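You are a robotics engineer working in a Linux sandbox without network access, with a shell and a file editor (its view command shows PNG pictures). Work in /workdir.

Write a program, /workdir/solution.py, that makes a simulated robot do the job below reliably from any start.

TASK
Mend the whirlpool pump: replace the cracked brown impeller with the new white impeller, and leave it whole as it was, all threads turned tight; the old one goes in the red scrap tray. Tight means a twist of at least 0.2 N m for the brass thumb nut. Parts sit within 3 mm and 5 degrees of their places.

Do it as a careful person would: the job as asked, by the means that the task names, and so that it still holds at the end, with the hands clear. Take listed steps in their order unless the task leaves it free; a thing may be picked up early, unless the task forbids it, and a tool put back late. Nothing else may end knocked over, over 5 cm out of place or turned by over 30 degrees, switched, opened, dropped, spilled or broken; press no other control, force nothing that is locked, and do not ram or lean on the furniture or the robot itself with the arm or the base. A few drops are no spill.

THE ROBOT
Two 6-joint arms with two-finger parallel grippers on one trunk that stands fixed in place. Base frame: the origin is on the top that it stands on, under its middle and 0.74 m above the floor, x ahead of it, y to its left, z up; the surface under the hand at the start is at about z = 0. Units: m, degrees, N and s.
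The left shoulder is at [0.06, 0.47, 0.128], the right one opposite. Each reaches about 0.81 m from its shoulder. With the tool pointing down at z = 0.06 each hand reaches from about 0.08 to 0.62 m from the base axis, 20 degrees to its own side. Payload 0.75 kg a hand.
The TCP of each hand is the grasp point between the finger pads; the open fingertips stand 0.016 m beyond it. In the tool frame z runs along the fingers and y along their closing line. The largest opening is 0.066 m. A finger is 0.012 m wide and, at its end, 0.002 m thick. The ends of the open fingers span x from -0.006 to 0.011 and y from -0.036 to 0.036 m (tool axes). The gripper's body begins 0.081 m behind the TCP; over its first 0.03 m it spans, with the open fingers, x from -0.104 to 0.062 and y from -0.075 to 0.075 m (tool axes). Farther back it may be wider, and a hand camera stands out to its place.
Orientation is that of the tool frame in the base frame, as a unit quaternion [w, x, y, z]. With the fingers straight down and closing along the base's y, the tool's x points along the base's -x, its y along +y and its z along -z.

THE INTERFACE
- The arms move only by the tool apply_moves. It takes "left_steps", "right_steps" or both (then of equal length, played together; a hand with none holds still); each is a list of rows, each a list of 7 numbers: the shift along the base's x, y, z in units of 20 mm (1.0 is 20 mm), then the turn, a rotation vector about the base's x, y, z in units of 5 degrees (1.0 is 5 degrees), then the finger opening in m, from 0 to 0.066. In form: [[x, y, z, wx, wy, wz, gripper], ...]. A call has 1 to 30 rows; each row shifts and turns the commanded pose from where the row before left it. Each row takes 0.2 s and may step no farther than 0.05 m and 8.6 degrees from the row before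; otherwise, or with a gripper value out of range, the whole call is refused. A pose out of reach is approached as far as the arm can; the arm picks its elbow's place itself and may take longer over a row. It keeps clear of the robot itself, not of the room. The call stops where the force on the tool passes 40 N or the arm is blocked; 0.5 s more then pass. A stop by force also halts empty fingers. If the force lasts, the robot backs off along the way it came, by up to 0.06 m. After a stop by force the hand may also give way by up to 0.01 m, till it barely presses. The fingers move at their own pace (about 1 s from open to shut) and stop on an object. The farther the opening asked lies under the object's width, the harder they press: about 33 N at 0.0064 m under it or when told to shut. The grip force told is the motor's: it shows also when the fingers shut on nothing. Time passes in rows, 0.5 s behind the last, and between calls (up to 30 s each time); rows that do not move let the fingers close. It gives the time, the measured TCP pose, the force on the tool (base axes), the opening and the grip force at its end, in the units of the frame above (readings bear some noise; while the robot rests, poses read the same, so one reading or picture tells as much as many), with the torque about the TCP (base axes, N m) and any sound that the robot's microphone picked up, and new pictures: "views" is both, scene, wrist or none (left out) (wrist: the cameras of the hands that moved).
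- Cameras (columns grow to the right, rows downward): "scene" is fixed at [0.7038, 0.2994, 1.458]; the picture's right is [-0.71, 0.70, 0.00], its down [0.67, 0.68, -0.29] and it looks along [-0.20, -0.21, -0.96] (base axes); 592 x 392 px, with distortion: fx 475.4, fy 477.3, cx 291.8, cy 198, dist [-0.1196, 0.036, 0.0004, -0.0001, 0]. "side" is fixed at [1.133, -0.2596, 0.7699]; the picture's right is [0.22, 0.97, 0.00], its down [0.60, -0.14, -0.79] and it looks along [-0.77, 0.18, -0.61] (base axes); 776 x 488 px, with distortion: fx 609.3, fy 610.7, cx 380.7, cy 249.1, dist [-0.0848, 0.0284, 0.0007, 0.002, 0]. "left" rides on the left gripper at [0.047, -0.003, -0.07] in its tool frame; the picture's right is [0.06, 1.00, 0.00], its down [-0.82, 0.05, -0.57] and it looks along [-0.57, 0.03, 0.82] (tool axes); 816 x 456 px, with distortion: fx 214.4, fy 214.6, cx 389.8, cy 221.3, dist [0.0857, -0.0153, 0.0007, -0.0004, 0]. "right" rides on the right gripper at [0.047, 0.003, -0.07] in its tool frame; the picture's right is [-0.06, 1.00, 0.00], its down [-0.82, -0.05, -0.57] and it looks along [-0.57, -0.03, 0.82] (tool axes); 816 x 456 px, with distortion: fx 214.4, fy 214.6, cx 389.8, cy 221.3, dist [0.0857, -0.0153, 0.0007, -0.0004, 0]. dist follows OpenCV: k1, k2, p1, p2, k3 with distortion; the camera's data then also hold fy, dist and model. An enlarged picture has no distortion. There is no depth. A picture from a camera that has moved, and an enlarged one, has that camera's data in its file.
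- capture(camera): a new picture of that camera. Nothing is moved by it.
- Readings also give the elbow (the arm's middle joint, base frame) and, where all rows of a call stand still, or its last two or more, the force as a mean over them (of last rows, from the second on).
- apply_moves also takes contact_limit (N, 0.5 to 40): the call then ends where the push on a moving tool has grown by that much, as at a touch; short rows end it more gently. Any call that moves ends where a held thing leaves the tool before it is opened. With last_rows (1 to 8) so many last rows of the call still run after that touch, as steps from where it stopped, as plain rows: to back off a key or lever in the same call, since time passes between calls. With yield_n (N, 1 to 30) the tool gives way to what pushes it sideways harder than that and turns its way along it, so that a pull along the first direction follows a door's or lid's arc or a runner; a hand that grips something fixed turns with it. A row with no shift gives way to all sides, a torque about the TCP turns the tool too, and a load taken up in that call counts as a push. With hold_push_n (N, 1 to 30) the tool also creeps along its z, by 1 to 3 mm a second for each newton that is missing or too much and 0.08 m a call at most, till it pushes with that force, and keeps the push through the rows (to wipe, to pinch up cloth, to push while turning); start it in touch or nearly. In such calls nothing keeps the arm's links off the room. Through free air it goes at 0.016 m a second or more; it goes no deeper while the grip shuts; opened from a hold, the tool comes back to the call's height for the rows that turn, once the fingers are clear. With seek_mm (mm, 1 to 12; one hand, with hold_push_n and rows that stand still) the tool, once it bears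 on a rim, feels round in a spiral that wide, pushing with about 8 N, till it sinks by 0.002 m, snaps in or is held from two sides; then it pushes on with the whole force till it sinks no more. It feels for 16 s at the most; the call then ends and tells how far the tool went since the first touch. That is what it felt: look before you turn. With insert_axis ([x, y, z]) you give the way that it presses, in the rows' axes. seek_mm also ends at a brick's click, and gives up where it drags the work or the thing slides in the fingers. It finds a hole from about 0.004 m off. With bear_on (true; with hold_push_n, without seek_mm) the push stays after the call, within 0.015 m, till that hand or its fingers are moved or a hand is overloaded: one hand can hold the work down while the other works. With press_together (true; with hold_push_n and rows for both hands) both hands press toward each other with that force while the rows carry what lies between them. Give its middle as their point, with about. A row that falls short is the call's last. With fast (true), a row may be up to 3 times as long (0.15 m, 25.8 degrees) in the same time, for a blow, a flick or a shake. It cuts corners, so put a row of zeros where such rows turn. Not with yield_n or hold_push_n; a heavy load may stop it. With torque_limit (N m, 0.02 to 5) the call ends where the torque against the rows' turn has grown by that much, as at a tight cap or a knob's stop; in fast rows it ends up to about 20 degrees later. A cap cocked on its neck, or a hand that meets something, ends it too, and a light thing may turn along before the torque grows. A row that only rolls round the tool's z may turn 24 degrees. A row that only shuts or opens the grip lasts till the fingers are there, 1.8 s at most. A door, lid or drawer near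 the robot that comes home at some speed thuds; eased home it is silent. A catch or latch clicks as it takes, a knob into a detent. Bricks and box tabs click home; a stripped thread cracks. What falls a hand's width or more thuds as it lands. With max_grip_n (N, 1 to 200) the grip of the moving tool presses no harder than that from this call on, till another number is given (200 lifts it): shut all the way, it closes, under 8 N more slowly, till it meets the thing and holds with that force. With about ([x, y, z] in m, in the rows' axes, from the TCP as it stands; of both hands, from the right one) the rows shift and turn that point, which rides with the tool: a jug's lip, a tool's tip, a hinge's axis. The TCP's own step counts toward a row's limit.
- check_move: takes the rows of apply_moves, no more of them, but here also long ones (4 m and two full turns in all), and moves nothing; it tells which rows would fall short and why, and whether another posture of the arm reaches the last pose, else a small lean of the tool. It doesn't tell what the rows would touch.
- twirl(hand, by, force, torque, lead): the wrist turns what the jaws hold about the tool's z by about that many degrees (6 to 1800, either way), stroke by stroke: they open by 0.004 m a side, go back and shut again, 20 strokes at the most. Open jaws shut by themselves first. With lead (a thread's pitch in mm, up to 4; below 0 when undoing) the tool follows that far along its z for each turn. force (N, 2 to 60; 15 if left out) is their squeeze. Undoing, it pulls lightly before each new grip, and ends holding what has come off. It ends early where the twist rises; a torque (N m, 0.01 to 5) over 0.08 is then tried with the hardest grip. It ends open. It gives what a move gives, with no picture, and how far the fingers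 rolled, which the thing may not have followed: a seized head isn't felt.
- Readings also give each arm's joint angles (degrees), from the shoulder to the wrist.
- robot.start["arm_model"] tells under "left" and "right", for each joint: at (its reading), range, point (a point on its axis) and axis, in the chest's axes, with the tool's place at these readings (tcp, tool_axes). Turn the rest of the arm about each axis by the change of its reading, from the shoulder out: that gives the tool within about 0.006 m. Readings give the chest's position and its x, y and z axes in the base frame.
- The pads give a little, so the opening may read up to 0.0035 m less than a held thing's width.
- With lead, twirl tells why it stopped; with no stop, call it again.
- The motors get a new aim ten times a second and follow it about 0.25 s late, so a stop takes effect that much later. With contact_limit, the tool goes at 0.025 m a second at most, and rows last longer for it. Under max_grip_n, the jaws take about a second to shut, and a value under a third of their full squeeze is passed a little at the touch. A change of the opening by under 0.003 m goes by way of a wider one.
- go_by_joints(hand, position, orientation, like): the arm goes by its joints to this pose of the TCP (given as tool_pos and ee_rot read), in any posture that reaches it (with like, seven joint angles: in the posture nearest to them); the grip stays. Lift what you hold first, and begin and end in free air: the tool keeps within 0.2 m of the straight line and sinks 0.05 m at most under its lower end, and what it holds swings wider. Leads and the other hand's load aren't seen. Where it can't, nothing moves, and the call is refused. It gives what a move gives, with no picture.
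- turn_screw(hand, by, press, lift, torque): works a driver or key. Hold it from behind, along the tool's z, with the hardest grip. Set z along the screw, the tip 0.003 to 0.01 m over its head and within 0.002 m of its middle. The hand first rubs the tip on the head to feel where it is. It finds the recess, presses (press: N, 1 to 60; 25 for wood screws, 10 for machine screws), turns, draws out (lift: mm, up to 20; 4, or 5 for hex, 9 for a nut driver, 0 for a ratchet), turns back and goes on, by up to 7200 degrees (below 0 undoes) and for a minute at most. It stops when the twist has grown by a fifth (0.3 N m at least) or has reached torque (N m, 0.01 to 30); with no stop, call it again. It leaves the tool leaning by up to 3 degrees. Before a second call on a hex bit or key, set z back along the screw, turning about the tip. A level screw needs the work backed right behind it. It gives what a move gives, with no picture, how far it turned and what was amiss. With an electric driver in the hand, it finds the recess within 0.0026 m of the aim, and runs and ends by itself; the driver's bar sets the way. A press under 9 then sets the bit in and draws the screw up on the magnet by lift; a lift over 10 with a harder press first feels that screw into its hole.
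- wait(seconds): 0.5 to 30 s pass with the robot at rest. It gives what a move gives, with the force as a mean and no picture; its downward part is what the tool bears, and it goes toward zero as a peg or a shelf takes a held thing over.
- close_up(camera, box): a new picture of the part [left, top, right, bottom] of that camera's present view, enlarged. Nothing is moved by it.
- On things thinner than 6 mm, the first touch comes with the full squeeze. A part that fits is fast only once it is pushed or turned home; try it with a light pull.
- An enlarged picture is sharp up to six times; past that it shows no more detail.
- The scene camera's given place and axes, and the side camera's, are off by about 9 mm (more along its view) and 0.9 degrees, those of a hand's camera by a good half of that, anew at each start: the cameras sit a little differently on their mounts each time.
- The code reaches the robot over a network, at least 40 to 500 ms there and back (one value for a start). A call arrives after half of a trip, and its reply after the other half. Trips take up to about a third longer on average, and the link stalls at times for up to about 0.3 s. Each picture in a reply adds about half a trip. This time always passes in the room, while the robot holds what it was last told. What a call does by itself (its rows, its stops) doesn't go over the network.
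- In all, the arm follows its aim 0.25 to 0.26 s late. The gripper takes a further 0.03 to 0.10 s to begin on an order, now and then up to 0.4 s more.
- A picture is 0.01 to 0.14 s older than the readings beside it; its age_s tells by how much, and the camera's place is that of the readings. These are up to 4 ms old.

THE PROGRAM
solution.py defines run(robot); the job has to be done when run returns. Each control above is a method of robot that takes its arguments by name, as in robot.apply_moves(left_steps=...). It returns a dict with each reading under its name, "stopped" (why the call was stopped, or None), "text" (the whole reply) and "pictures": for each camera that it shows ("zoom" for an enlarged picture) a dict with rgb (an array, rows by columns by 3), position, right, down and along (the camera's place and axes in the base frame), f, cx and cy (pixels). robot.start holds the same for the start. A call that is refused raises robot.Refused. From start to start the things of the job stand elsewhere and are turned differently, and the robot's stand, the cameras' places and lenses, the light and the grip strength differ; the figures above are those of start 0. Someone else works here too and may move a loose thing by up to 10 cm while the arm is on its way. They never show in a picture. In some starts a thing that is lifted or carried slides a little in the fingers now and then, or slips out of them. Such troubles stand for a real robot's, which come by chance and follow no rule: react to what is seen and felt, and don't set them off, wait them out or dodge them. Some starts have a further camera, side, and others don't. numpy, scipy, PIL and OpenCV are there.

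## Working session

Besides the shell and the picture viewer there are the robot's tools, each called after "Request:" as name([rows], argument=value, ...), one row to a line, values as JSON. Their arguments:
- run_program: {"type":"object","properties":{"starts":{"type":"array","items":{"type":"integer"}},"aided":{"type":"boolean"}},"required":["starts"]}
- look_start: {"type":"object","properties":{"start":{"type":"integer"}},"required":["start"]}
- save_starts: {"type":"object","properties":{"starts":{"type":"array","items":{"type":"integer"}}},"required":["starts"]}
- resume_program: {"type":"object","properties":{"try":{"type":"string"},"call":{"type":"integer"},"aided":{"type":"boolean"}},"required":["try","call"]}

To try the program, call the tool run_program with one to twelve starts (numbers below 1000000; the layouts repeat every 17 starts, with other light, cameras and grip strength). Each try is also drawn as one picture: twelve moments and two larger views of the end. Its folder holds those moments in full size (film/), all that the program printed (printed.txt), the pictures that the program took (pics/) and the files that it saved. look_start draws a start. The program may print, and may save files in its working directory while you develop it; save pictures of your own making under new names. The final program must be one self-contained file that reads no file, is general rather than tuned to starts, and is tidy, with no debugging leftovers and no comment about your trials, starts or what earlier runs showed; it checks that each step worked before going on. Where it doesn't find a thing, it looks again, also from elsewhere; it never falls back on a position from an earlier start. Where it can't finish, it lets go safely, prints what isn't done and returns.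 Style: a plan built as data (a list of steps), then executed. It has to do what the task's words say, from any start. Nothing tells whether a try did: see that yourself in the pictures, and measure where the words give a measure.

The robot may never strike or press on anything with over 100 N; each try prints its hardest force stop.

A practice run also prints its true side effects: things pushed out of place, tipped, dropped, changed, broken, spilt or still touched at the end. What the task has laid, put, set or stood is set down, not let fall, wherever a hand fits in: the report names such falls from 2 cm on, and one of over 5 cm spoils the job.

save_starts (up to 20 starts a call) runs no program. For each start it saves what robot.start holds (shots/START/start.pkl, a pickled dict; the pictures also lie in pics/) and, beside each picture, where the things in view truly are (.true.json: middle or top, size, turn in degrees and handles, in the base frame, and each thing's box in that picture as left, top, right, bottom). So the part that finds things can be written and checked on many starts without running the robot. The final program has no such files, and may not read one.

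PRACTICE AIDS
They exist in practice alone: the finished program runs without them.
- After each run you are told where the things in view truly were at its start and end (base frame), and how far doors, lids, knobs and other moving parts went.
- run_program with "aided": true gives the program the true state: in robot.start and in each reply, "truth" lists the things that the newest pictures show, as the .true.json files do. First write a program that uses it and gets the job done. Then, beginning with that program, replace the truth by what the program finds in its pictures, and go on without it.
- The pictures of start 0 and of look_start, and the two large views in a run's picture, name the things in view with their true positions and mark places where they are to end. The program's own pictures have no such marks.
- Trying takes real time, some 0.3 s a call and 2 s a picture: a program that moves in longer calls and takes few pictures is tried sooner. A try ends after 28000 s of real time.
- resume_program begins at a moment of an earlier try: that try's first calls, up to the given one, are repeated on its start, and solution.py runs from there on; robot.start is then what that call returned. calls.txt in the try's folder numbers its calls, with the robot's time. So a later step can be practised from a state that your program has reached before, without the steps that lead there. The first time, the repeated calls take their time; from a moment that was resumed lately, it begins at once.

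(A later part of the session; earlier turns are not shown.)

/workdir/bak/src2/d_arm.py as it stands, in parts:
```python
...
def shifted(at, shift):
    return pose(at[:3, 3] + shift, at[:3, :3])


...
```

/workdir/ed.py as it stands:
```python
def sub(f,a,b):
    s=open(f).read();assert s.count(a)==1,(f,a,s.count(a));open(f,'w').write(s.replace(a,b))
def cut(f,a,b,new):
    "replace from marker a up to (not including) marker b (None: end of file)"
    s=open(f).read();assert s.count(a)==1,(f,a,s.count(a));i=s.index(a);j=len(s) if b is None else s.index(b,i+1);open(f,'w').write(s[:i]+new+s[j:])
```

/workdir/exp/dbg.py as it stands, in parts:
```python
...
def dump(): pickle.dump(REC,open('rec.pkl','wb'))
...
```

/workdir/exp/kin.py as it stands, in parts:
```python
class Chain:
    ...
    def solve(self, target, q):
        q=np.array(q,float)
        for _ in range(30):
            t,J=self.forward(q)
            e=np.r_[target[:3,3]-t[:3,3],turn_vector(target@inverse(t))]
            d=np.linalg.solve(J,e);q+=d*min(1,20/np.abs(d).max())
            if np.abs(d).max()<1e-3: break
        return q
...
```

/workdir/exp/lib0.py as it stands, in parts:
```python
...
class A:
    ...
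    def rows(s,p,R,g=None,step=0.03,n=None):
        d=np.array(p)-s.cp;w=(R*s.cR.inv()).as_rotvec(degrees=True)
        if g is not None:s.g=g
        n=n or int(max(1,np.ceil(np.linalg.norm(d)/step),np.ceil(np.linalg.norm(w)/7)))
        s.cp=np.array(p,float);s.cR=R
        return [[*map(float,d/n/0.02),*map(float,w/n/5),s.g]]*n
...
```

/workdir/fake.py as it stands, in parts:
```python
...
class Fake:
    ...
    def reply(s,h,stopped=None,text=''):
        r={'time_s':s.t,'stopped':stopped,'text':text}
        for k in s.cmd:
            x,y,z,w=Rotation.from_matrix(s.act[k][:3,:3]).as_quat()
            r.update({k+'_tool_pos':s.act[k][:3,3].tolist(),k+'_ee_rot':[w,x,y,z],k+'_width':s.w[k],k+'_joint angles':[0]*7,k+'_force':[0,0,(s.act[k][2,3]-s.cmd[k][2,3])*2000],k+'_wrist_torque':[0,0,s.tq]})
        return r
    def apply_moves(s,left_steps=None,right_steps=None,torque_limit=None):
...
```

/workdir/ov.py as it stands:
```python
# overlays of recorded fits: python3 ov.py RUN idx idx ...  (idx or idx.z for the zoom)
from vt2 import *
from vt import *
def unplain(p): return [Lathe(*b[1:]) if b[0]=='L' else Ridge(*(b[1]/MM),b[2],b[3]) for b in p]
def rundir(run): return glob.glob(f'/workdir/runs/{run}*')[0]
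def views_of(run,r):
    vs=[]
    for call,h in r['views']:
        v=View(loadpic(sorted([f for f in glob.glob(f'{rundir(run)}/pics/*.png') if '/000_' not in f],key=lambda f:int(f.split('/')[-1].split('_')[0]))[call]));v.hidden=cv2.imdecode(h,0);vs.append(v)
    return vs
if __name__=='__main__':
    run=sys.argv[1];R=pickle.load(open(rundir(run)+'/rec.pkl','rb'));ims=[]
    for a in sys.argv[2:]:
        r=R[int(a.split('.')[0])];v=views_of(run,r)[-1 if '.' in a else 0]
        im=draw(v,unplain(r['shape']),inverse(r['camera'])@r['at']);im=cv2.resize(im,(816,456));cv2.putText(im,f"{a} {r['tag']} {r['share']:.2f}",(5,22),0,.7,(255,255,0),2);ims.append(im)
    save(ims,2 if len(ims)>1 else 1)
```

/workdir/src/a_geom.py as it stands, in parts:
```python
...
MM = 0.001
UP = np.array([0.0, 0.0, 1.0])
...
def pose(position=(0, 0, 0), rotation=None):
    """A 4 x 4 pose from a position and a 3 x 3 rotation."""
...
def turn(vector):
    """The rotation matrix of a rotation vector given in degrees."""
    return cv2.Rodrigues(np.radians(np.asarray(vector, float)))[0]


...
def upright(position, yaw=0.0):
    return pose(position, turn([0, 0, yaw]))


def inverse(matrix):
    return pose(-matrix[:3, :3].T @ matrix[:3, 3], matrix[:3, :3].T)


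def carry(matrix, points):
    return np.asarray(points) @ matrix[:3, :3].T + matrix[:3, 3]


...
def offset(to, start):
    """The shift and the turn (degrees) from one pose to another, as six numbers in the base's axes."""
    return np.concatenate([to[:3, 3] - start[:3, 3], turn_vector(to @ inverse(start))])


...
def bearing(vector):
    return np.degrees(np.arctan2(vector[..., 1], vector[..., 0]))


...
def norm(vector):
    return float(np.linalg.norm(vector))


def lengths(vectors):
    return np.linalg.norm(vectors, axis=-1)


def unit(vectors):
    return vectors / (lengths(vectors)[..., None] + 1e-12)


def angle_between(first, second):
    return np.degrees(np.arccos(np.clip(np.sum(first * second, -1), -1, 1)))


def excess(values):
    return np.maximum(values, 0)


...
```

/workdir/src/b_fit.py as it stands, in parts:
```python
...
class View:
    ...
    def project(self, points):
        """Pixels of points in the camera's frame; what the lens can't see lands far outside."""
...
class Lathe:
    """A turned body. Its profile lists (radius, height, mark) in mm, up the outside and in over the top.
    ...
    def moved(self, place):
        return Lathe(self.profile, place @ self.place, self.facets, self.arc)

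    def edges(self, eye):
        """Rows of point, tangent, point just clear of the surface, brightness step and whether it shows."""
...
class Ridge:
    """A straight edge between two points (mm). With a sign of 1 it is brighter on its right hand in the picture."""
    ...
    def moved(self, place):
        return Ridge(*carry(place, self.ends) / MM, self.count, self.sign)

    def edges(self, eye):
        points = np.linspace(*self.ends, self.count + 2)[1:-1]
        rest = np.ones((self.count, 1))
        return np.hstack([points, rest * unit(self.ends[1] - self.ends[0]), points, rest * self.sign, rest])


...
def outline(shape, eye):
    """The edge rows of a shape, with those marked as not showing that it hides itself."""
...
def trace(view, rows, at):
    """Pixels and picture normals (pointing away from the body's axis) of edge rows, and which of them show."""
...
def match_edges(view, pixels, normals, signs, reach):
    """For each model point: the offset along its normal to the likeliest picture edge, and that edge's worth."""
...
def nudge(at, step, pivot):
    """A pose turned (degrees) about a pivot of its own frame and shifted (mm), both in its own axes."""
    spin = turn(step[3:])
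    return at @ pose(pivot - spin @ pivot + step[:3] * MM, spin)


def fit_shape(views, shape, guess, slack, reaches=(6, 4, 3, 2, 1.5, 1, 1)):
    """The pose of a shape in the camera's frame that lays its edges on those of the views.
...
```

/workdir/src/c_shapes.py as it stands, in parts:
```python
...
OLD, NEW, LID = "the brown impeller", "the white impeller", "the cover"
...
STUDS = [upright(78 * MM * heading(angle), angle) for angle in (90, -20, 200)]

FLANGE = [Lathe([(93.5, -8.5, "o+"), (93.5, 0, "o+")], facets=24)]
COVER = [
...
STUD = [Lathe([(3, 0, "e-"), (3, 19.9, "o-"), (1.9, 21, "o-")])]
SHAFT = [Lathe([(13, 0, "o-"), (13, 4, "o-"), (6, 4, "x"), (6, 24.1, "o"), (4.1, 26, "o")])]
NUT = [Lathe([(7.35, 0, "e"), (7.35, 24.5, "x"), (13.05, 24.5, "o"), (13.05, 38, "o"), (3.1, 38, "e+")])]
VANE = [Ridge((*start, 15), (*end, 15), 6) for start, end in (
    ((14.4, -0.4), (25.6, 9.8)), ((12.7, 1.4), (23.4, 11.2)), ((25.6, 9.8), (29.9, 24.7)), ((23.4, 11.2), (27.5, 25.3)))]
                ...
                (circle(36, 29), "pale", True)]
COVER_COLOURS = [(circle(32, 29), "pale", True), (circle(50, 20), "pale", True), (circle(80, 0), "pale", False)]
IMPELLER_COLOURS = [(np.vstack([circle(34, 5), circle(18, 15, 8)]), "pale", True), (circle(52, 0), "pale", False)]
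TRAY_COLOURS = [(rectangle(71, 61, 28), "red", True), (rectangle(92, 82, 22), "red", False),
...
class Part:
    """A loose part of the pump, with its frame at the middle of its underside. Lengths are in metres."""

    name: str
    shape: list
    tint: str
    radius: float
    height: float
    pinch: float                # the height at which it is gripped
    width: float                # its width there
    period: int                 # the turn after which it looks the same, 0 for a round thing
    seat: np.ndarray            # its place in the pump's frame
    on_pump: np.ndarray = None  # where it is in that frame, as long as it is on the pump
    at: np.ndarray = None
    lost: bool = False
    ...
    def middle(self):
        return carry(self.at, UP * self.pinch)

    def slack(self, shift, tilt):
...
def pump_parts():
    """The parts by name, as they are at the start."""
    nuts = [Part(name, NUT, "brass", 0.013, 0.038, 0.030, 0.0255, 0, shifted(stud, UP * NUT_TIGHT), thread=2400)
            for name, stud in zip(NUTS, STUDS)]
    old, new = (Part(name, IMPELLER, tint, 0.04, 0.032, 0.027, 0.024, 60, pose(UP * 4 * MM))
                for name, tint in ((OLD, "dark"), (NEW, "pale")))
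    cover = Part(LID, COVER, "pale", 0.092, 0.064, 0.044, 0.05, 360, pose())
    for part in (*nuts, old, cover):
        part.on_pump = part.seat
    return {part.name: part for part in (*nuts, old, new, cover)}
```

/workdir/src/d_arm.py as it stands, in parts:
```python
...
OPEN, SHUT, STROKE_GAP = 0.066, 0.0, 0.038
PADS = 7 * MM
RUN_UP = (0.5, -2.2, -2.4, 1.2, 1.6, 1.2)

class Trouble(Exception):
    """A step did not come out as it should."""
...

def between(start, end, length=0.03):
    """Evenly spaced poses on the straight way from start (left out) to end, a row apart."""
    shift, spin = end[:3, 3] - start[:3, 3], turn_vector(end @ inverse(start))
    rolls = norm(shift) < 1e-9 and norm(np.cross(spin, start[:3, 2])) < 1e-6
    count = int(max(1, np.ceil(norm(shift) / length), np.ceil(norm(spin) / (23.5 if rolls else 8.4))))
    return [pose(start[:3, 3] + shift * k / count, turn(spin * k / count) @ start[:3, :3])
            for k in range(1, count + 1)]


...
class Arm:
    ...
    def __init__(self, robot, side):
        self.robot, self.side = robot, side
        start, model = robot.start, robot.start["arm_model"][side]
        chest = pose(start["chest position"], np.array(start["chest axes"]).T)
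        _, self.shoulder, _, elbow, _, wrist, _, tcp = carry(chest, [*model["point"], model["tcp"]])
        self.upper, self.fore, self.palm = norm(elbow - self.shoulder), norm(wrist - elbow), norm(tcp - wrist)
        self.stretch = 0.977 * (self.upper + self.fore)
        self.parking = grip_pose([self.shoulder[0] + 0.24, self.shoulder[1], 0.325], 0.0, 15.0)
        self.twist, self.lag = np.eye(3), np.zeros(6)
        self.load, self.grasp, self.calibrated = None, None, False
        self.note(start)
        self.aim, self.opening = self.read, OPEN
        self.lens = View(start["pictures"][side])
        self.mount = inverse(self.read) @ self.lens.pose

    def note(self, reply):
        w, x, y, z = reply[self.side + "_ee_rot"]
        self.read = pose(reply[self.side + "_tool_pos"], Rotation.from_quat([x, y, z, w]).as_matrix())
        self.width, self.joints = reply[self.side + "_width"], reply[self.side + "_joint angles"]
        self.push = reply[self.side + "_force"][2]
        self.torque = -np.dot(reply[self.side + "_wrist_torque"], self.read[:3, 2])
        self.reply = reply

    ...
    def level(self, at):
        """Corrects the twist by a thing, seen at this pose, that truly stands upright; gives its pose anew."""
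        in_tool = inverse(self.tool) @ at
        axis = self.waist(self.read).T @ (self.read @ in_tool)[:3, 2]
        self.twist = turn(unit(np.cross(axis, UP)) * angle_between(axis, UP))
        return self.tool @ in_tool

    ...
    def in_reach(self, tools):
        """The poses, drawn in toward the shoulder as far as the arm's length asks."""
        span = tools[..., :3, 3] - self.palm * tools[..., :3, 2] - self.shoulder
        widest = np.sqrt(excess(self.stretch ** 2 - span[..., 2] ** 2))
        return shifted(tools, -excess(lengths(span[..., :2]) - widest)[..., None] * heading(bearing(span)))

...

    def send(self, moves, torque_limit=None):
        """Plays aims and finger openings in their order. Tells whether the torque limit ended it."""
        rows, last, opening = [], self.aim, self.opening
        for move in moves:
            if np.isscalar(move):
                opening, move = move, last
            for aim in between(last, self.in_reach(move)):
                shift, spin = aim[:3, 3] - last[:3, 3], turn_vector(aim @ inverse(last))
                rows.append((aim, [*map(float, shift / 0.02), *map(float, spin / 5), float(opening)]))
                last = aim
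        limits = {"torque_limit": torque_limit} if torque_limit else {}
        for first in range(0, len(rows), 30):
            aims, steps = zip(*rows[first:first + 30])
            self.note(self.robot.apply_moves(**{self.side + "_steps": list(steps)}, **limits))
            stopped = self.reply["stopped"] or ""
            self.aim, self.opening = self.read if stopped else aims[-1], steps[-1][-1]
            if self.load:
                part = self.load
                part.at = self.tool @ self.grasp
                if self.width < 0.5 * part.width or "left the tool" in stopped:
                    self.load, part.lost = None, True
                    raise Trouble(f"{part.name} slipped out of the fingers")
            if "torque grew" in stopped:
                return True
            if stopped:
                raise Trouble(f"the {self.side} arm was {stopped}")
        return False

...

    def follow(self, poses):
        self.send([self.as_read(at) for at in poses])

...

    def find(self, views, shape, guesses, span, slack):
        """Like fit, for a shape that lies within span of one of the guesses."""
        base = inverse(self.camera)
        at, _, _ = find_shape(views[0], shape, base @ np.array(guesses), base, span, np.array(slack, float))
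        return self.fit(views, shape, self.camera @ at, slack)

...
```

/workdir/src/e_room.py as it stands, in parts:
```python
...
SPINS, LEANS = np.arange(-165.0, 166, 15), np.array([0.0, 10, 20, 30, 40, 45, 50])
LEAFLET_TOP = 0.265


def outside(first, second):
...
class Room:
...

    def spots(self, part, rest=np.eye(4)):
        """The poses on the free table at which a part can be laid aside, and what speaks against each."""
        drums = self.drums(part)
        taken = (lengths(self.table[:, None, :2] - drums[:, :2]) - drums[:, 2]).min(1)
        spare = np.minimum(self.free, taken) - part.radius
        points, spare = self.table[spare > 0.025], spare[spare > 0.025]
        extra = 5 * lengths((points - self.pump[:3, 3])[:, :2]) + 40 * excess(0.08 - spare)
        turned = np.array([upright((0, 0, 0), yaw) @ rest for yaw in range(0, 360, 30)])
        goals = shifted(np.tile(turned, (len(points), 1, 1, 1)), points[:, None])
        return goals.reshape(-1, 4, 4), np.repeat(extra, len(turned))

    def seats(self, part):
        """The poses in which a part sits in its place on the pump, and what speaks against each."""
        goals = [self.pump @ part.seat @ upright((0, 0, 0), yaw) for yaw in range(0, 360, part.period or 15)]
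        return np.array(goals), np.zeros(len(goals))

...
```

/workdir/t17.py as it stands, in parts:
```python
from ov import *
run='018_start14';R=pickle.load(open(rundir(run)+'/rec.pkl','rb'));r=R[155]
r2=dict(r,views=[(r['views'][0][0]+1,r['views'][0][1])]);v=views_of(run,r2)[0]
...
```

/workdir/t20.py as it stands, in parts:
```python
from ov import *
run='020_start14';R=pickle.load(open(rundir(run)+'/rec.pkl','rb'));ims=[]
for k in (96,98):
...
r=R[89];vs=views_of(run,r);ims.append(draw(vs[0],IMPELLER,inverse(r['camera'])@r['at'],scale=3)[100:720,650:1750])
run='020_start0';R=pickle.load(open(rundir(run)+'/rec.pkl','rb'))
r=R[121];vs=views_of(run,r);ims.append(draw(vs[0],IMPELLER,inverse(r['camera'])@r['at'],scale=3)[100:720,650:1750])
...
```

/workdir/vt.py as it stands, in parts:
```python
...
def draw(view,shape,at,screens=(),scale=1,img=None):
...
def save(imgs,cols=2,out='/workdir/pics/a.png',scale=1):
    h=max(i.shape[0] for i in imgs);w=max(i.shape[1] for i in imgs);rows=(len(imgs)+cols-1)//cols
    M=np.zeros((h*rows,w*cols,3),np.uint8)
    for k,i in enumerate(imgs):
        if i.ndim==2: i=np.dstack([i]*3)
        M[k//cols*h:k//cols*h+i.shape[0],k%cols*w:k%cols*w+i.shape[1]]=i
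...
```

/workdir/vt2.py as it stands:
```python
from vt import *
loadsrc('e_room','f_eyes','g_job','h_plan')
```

View /workdir/pics/a.png

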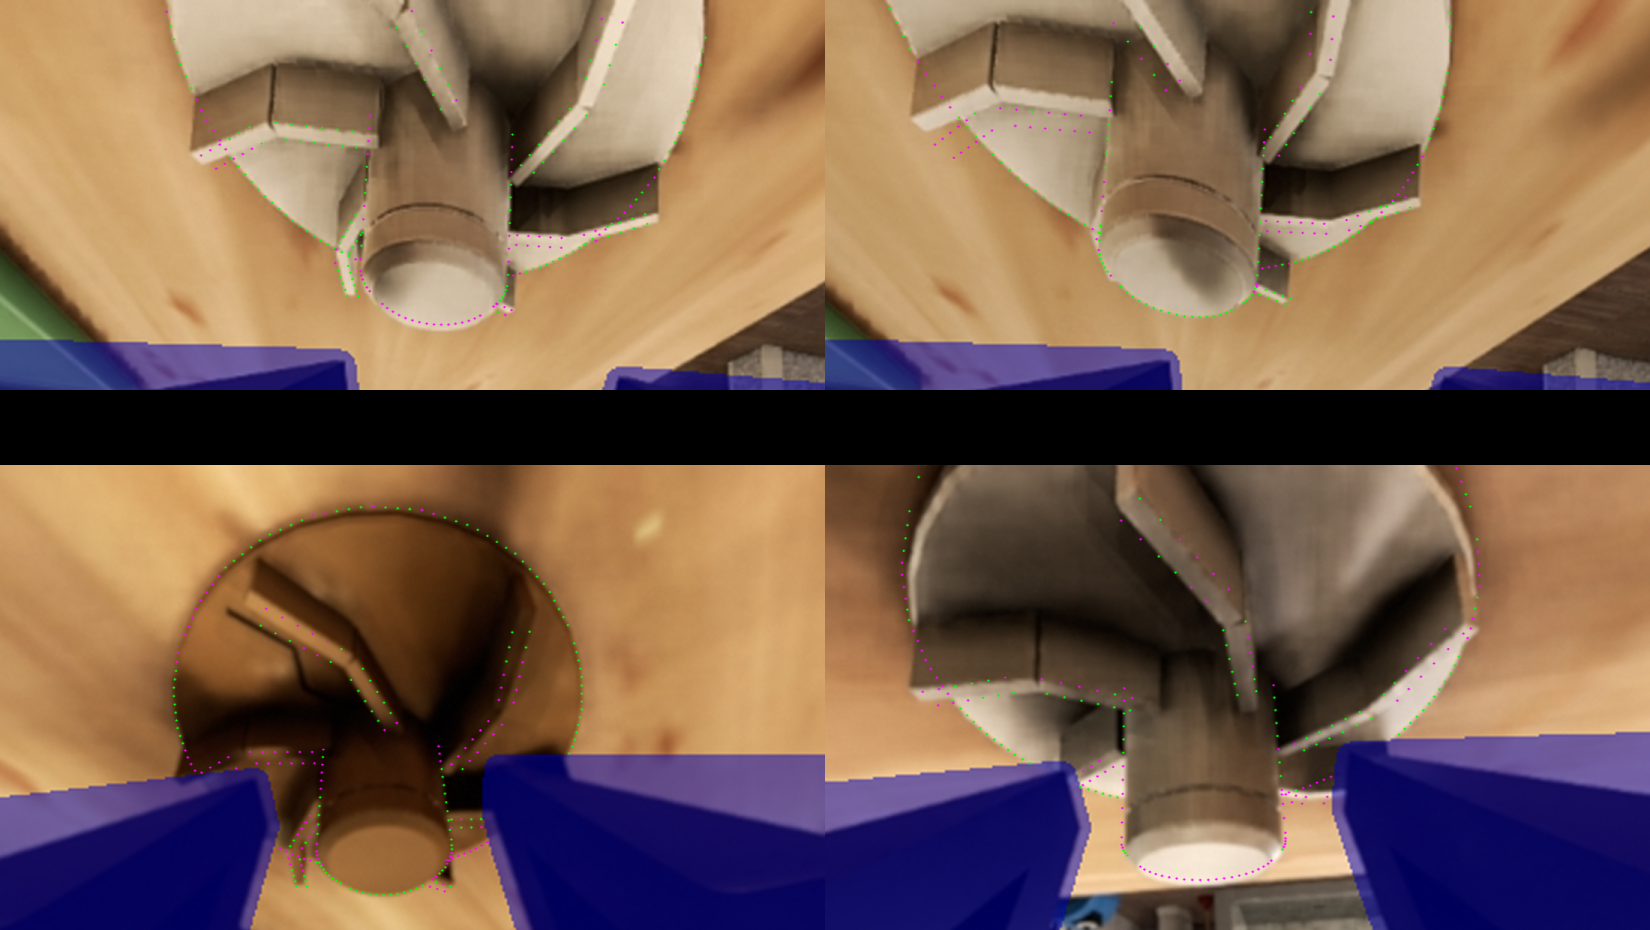

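```bash
cd /workdir && export OMP_NUM_THREADS=1 && cat > t21.py <<'EOF'
from ov import *
from scipy.optimize import least_squares
D=[]
for run in ('020_start14','020_start0','018_start0','018_start14','018_start6','018_start5'):
    R=pickle.load(open(rundir(run)+'/rec.pkl','rb'));seen=set()
    for k,r in enumerate(R):
        if r['tag']=='imp' and r['share']>.42 and r['views'][0][0] not in seen:
            seen.add(r['views'][0][0]);D.append([run,k,views_of(run,r)[:1],inverse(r['camera'])@r['at']])
print(len(D))
def model(p,sg=1):
    a,b,c=p[0:2],p[2:4],p[4:6];t,z=p[6],p[7];E=[]
    for s,e in((a,b),(b,c)):
        n=np.array([-(e-s)[1],(e-s)[0]]);n=n/norm(n)*t/2
        E+=[Ridge((*(s-n),z),(*(e-n),z),6,-sg),Ridge((*(s+n),z),(*(e+n),z),6,sg)]
    return [Lathe([(40,p[8],'o'),(40,p[9],'o'),(p[10],p[9],'x'),(p[10],p[11],'o'),(p[12],32,'o')],facets=32)]+[e for a_ in range(0,360,60) for e in moved(E,upright((0,0,0),a_))]
p=np.array([13.5,.5,24.5,10.5,28.7,25,2.4,15,0,3,12,30.4,10.4])
sl=np.array([4,4,4,4,4,6.])
def refit(p,multi,sg=1):
    S=model(p,sg);sh=[]
    for d in D:
        fs=[fit_shape(d[2],S,d[3]@upright((0,0,0),y),sl) for y in((-6,0,6) if multi else (0,))]
        at,s,n=max(fs,key=lambda f:f[1]);d[3]=at;sh.append(s)
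    return np.array(sh)
keep=[d[3] for d in D]
for sg in (0,1,-1):
    for d,k in zip(D,keep): d[3]=k
    s=refit(p,False,sg);print(sg,s.mean())
pickle.dump([(d[0],d[1]) for d in D],open('/tmp/d.pkl','wb'))
SG=int(sys.argv[1])
for d,k in zip(D,keep): d[3]=k
for it in range(7):
    s=refit(p,it<3,SG);print(it,s.mean().round(3),np.percentile(s,[0,10,50]).round(2),p.round(2),flush=True)
    H=np.eye(13)*1.;g=np.zeros(13)
    for d,s_ in zip(D,s):
        if s_<.55: continue
        v,at=d[2][0],d[3];eye=inverse(at)[:3,3];rows=outline(model(p,SG),eye);px,nm,seen=trace(v,rows,at)
        w=max(1.5 if it<4 else 1,(.0007 if it<4 else .0003)*v.focal[0]/at[2,3]);gap,worth=match_edges(v,px[seen],nm[seen],rows[seen,9],w)
        J=[]
        for e in np.eye(13):
            r2=np.vstack([b.edges(eye) for b in model(p+.01*e,SG)])
            J.append(np.sum((v.project(carry(at,r2[seen,:3]))-px[seen])*nm[seen],1)/.01 if len(r2)==len(rows) else np.zeros(seen.sum()))
        for e in np.eye(6): J.append(np.sum((v.project(carry(nudge(at,.01*e,np.zeros(3)),rows[seen,:3]))-px[seen])*nm[seen],1)/.01)
        J=np.array(J).T;W=worth/w**2/(1+(gap/w)**2)**2*.1
        A=J.T@(W[:,None]*J);b=J.T@(W*gap);A[13:,13:]+=np.eye(6)*.05;K=A[:13,13:]@np.linalg.inv(A[13:,13:])
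        H+=A[:13,:13]-K@A[13:,:13];g+=b[:13]-K@b[13:]
    p=p+1.5*np.linalg.solve(H,g)
ims=[];S=model(p,SG)
for d in [D[i] for i in np.argsort(s)[[0,2,5,9,20,30]]]:
    im=draw(d[2][0],S,d[3],scale=3);c=(d[2][0].project(carry(d[3],[0,0,.015]))*3).astype(int);x,y=max(c[0]-400,0),max(c[1]-240,0);ims.append(im[y:y+480,x:x+800])
save(ims,2)
EOF
timeout 560 python3 t21.py 1
```

```text
77
0 0.6789445808119297
1 0.6560516421762583
-1 0.5823415253352571
0 0.669 [0.34 0.58 0.66] [13.5  0.5 24.5 10.5 28.7 25.   2.4 15.   0.   3.  12.  30.4 10.4]
1 0.745 [0.38 0.6  0.77] [13.46  0.55 24.03 10.82 28.96 24.92  2.54 14.22  0.12  2.94 11.92 30.76 10.3 ]
2 0.784 [0.38 0.64 0.82] [13.38  0.63 23.83 10.83 29.01 24.91  2.54 13.58  0.13  2.98 11.93 30.74 10.64]
3 0.809 [0.38 0.74 0.82] [13.33  0.68 23.77 10.87 28.88 24.95  2.55 13.05  0.77  2.77 11.94 30.39 10.46]
4 0.81 [0.36 0.74 0.82] [13.31  0.7  23.74 10.94 28.8  24.98  2.55 12.94  1.01  2.64 11.95 30.2  10.27]
5 0.809 [0.36 0.74 0.82] [13.28  0.73 23.69 10.99 28.72 25.01  2.54 12.86  0.94  2.55 11.96 30.09 10.11]
6 0.809 [0.36 0.74 0.82] [13.26  0.75 23.66 11.05 28.63 25.04  2.54 12.82  0.89  2.51 11.97 30.04 10.04]
```

View /workdir/pics/a.png

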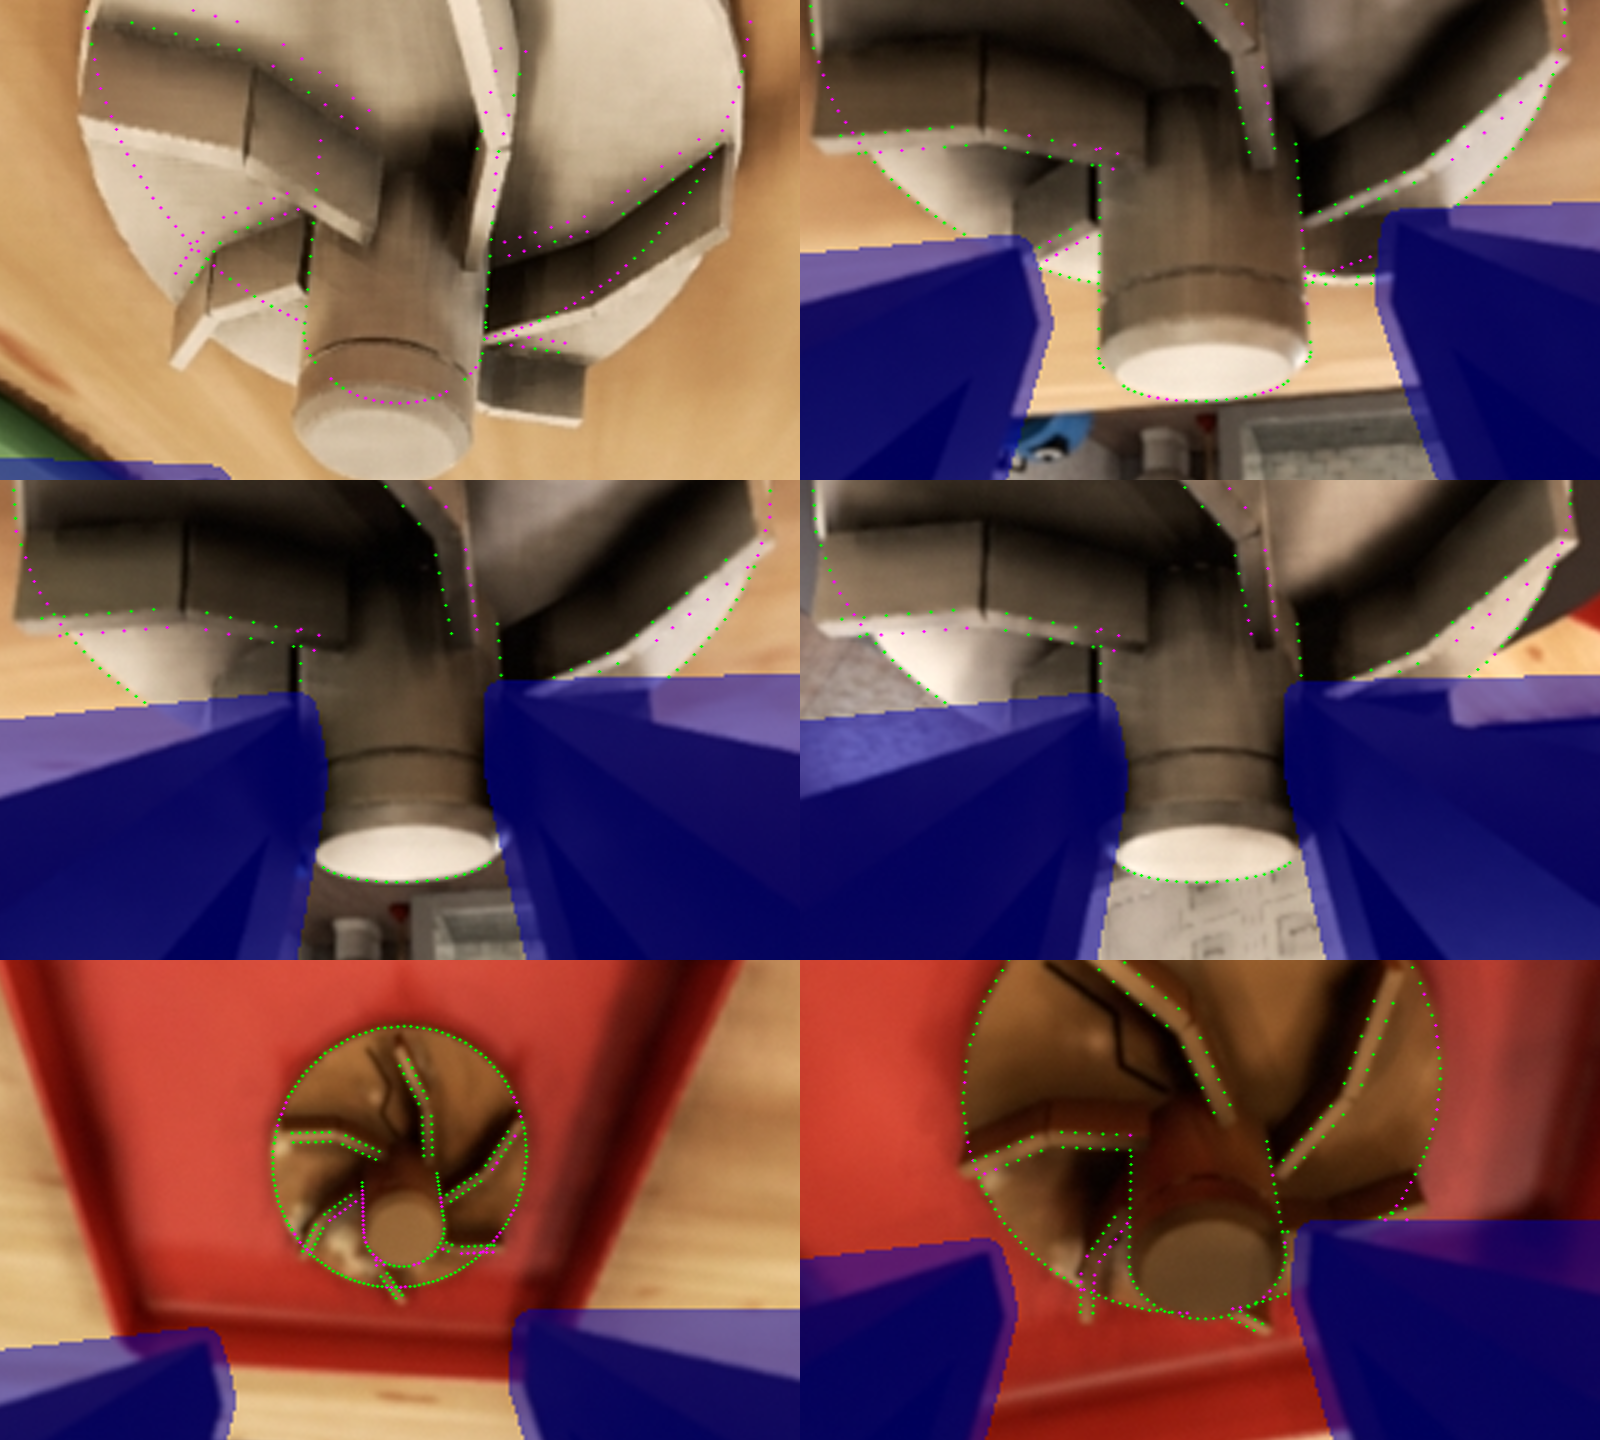

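```bash
cd /workdir && export OMP_NUM_THREADS=1 && python3 - <<'EOF'
from ed import *
cut('src/c_shapes.py','VANE = [','BOARD =','''VANE = [Ridge((*start, 12.9), (*end, 12.9), 6, sign) for start, end, sign in (
    ((14.2, -0.2), (24.6, 10.1), -1), ((24.9, 10.6), (29.9, 24.6), -1),
    ((12.4, 1.6), (22.8, 11.9), 1), ((22.5, 11.4), (27.5, 25.4), 1))]
IMPELLER = [
    Lathe([(40, 0.8, "o"), (40, 2.6, "o"), (12, 2.6, "x"), (12, 30.1, "o"), (10.1, 32, "e")], facets=32),
    *[edge for angle in range(0, 360, 60) for edge in moved(VANE, upright((0, 0, 0), angle))],
]

''')
EOF
cat > t22.py <<'EOF'
from ov import *
kind=sys.argv[1];D=[]
for run in ('020_start14','020_start0','020_start5','020_start6','018_start0','018_start14','018_start6','018_start5'):
    R=pickle.load(open(rundir(run)+'/rec.pkl','rb'));seen=set();n=0
    for k,r in enumerate(R):
        ok=r['tag']=='cov' if kind=='cov' else r['tag'] in('pump5',) if kind=='open' else r['tag'] in ('pump9','pump10','pump11','pump12')
        if ok and r['share']>.55 and r['views'][0][0] not in seen and n<14:
            n+=1;seen.add(r['views'][0][0]);D.append([run,k,views_of(run,r),inverse(r['camera'])@r['at'],unplain(r['shape'])])
print(len(D))
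def cover(p):
    return [Lathe([(p[0],0,"e-"),(p[0],p[1],"o-"),(p[2],p[1],"x"),(p[2],p[3],"o"),(p[4],p[5],"o"),(p[6],p[5],"x"),(p[6],64,"o"),(p[7],64,"e+")],facets=32),
    Lathe([(p[8],54,"x"),(p[8],p[9],"o"),(p[10],p[9],"e+")],pose([0,0,p[11]*MM],turn([90,0,0]))),*[Lathe([(p[12],0,"o"),(p[12],p[13],"o")],stud,arc=115) for stud in STUDS]]
def model(p,d):
    if kind=='cov': return cover(p)
    studs=[b for s in STUDS for b in moved([Lathe([(p[2],0,"e-"),(p[2],p[3],"o-"),(1.9,21,"o-")])],s)]
    fl=[Lathe([(p[0],p[1],"o+"),(p[0],0,"o+")],facets=24)]
    if kind=='open': return fl+[Lathe([(p[4],p[6],"e-"),(p[5],p[6],"e+")])]+studs
    return fl+[b for b in d[4] if b.profile==NUT[0].profile]+cover(p[4:])+studs
C=[60,6,52.9,24.7,49.4,29,24.9,20,13.5,91.7,9,15.7,13,6]
p=np.array({'cov':C,'open':[93.5,-8.5,3,19.9,55.3,51.45,.5],'closed':[93.5,-8.5,3,19.9]+C}[kind],float);N=len(p)
sl=np.array([4,4,4,3,3,3.])
for it in range(5):
    s=[]
    for d in D: d[3],s_,_=fit_shape(d[2],model(p,d),d[3],sl);s.append(s_)
    s=np.array(s);print(it,s.mean().round(3),np.percentile(s,[0,10,50]).round(2),p.round(2),flush=True)
    H=np.eye(N)*1.;g=np.zeros(N)
    for d,s_ in zip(D,s):
        v,at=d[2][0],d[3];eye=inverse(at)[:3,3];rows=outline(model(p,d),eye);px,nm,seen=trace(v,rows,at)
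        if seen.sum()<30: continue
        w=max(1.5 if it<2 else 1,(.0007 if it<2 else .0003)*v.focal[0]/at[2,3]);gap,worth=match_edges(v,px[seen],nm[seen],rows[seen,9],w);J=[]
        for e in np.eye(N):
            r2=np.vstack([b.edges(eye) for b in model(p+.001*e,d)])
            J.append(np.sum((v.project(carry(at,r2[seen,:3]))-px[seen])*nm[seen],1)/.001 if len(r2)==len(rows) else np.zeros(seen.sum()))
        for e in np.eye(6): J.append(np.sum((v.project(carry(nudge(at,.01*e,np.zeros(3)),rows[seen,:3]))-px[seen])*nm[seen],1)/.01)
        J=np.array(J).T;W=worth/w**2/(1+(gap/w)**2)**2*.1
        A=J.T@(W[:,None]*J);b=J.T@(W*gap);A[N:,N:]+=np.eye(6)*.05;K=A[:N,N:]@np.linalg.inv(A[N:,N:])
        H+=A[:N,:N]-K@A[N:,:N];g+=b[:N]-K@b[N:]
    p=p+1.5*np.linalg.solve(H,g)
ims=[]
for d in [D[i] for i in np.argsort(s)[[0,2,4,7]]]: ims.append(cv2.resize(draw(d[2][0],model(p,d),d[3]),(816,456)))
save(ims,2,out=f'pics/{kind}.png')
EOF
(timeout 500 python3 t22.py cov > /tmp/c.txt; timeout 200 python3 t22.py open >> /tmp/c.txt) & timeout 560 python3 t22.py closed; wait; cat /tmp/c.txt
```

```text
96
0 0.765 [0.59 0.66 0.77] [93.5 -8.5  3.  19.9 60.   6.  52.9 24.7 49.4 29.  24.9 20.  13.5 91.7  9.  15.7 13.   6. ]
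1 0.766 [0.53 0.68 0.77] [93.47 -8.81  2.63 20.37 60.15  6.32 52.96 24.87 49.6  28.95 24.89 20.   13.65 91.7   9.2  15.83 13.16  5.64]
2 0.767 [0.52 0.68 0.77] [93.47 -8.95  2.4  20.83 60.15  6.44 52.98 24.88 49.69 28.85 24.89 20.   13.63 91.71  9.23 15.84 13.17  5.58]
3 0.767 [0.52 0.69 0.77] [93.47 -9.02  2.33 21.23 60.16  6.4  52.98 24.89 49.8  28.75 24.89 20.   13.64 91.68  9.26 15.86 13.18  5.58]
4 0.765 [0.54 0.68 0.76] [93.46 -9.07  2.26 21.5  60.17  6.39 52.98 24.9  49.87 28.69 24.89 20.   13.64 91.67  9.27 15.88 13.18  5.59]
42
0 0.756 [0.57 0.7  0.76] [60.   6.  52.9 24.7 49.4 29.  24.9 20.  13.5 91.7  9.  15.7 13.   6. ]
1 0.77 [0.56 0.72 0.78] [60.22  6.14 53.13 24.84 49.54 29.13 25.02 20.   13.73 91.59  9.   15.96 12.92  5.95]
2 0.768 [0.55 0.72 0.77] [60.23  6.24 53.17 24.82 49.61 29.2  25.05 20.   13.75 91.64  9.   15.95 12.95  5.97]
3 0.767 [0.55 0.72 0.77] [60.27  6.2  53.19 24.82 49.64 29.21 25.05 20.   13.76 91.7   9.   15.9  12.99  5.92]
4 0.767 [0.55 0.72 0.77] [60.29  6.18 53.2  24.82 49.66 29.21 25.05 20.   13.77 91.72  9.   15.88 13.01  5.91]
12
0 0.815 [0.61 0.73 0.84] [93.5  -8.5   3.   19.9  55.3  51.45  0.5 ]
1 0.817 [0.6  0.73 0.83] [93.43 -8.5   3.08 19.8  55.35 51.47  0.4 ]
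2 0.819 [0.61 0.74 0.83] [93.39 -8.5   3.13 19.71 55.38 51.51  0.31]
3 0.818 [0.61 0.72 0.83] [93.35 -8.5   3.15 19.61 55.43 51.55  0.19]
4 0.819 [0.6  0.72 0.83] [93.32 -8.5   3.16 19.52 55.46 51.58  0.12]
```

```bash
cd /workdir && python3 - <<'EOF'
from ed import *
c,d,e,f,g='src/c_shapes.py','src/d_arm.py','src/e_room.py','src/f_eyes.py','src/g_job.py'
# ---- shapes
sub(c,'(93.5, -8.5, "o+")','(93.5, -8.8, "o+")')
cut(c,'SHAFT = [Lathe','NUT = [Lathe','')
cut(c,'COVER_COLOURS =','IMPELLER_COLOURS =','')
sub(c,'''    tint: str
''','')
sub(c,'''        return carry(self.at, UP * self.pinch)
''','''        """The point at which it is gripped; higher above the table if it stands on its head."""
        return carry(self.at, UP * (self.pinch + 4 * MM * min(self.at[2, 2], 0)))

    def rests(self):
        """The poses in which it may come to rest on a level surface, or leaning on something there."""
        tilts = [(0, 0, 1), (25, 5, 8)]
        if self.shape is NUT:
            tilts += [(55, 7, 12), (84, 7.5, 18), (180, 38, 1)]
        return [upright(UP * height * MM, yaw) @ pose(rotation=turn([0, tilt, 0])) @ upright((0, 0, 0), spin - yaw)
                for tilt, height, count in tilts for yaw in np.arange(count) * 360 / count
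                for spin in range(0, self.period or 1, 12 if tilt == 0 else 30)]
''')
sub(c,'NUT, "brass", 0.013','NUT, 0.013')
sub(c,'''    old, new = (Part(name, IMPELLER, tint, 0.04, 0.032, 0.027, 0.024, 60, pose(UP * 4 * MM))
                for name, tint in ((OLD, "dark"), (NEW, "pale")))
''','''    old, new = (Part(name, IMPELLER, 0.04, 0.032, 0.027, 0.024, 60, pose(UP * 4 * MM)) for name in (OLD, NEW))
''')
sub(c,'COVER, "pale", 0.092','COVER, 0.092')
# ---- arm
sub(d,'''PADS = 7 * MM
''','''LIGHT_GRIP, FULL_GRIP = 10, 200
PADS = 7 * MM
''')
sub(d,'''def between(start''','''def rolled(tool, rolls):
    """A tool pose rolled about the fingers by these angles, counterclockwise as seen from the wrist."""
    return tool @ np.array([upright((0, 0, 0), -roll) for roll in rolls])


def between(start''')
cut(d,'    def send(self','    def follow(self','''    def send(self, moves, grip=FULL_GRIP):
        """Plays aims and finger openings in their order, and keeps track of what the hand holds."""
        rows, last, opening = [], self.aim, self.opening
        for move in moves:
            if np.isscalar(move):
                opening, move = move, last
            for aim in between(last, self.in_reach(move)):
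                step = offset(aim, last) / [0.02, 0.02, 0.02, 5, 5, 5]
                rows.append((aim, [*step.tolist(), float(opening)]))
                last = aim
        for first in range(0, len(rows), 30):
            aims, steps = zip(*rows[first:first + 30])
            self.note(self.robot.apply_moves(**{self.side + "_steps": list(steps)}, max_grip_n=grip))
            stopped = self.reply["stopped"] or ""
            self.aim, self.opening = self.read if stopped else aims[-1], steps[-1][-1]
            if self.load:
                part = self.load
                part.at = self.tool @ self.grasp
                if self.width < 0.5 * part.width or "left the tool" in stopped:
                    self.load, part.lost = None, True
                    raise Trouble(f"{part.name} slipped out of the fingers")
            if stopped:
                raise Trouble(f"the {self.side} arm was {stopped}")

''')
sub(d,'self.load, self.grasp, self.calibrated = None, None, False','self.load, self.grasp, self.calibrated, self.levelled = None, None, False, False')
sub(d,'''        self.twist = turn(unit(np.cross(axis, UP)) * angle_between(axis, UP))
''','''        self.twist, self.levelled = turn(unit(np.cross(axis, UP)) * angle_between(axis, UP)), True
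''')
sub(d,'''    def find(self, views, shape, guesses, span, slack):''','''    def find(self, views, shape, guesses, span, slack, keep=4):''')
sub(d,'base, span, np.array(slack, float))','base, span, np.array(slack, float), 3, keep)')
# ---- room
sub(e,'''LEAFLET_TOP = 0.265
''','''LEAFLET_TOP = 0.265
WOBBLE = 12
''')
cut(e,'    def spots(self','    def seats(self','''    def spots(self, part, lying=False):
        """The poses on the free table at which a part can be laid aside, and what speaks against each.

        A nut that can't be stood up at once is laid with its head toward a shoulder, from where it can be.
        """
        drums = self.drums(part)
        taken = (lengths(self.table[:, None, :2] - drums[:, :2]) - drums[:, 2]).min(1)
        spare = np.minimum(self.free, taken) - part.radius - 0.03 * lying
        points, spare = self.table[spare > 0.025], spare[spare > 0.025]
        extra = 5 * lengths((points - self.pump[:3, 3])[:, :2]) + 40 * excess(0.08 - spare)
        if lying:
            goals = np.array([[upright(point, bearing(arm.shoulder - point) + yaw) @ LYING @ upright((0, 0, 0), spin)
                               for arm in self.arms for yaw in (-20, 0, 20) for spin in self.spins(part)]
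                              for point in points])
        else:
            turned = np.array([upright((0, 0, 0), yaw) for yaw in range(0, 360, 30)])
            goals = shifted(np.tile(turned, (len(points), 1, 1, 1)), points[:, None])
        return goals.reshape(-1, 4, 4), np.repeat(extra, goals.shape[1])

''')
EOF
```

```text
(no output)
```

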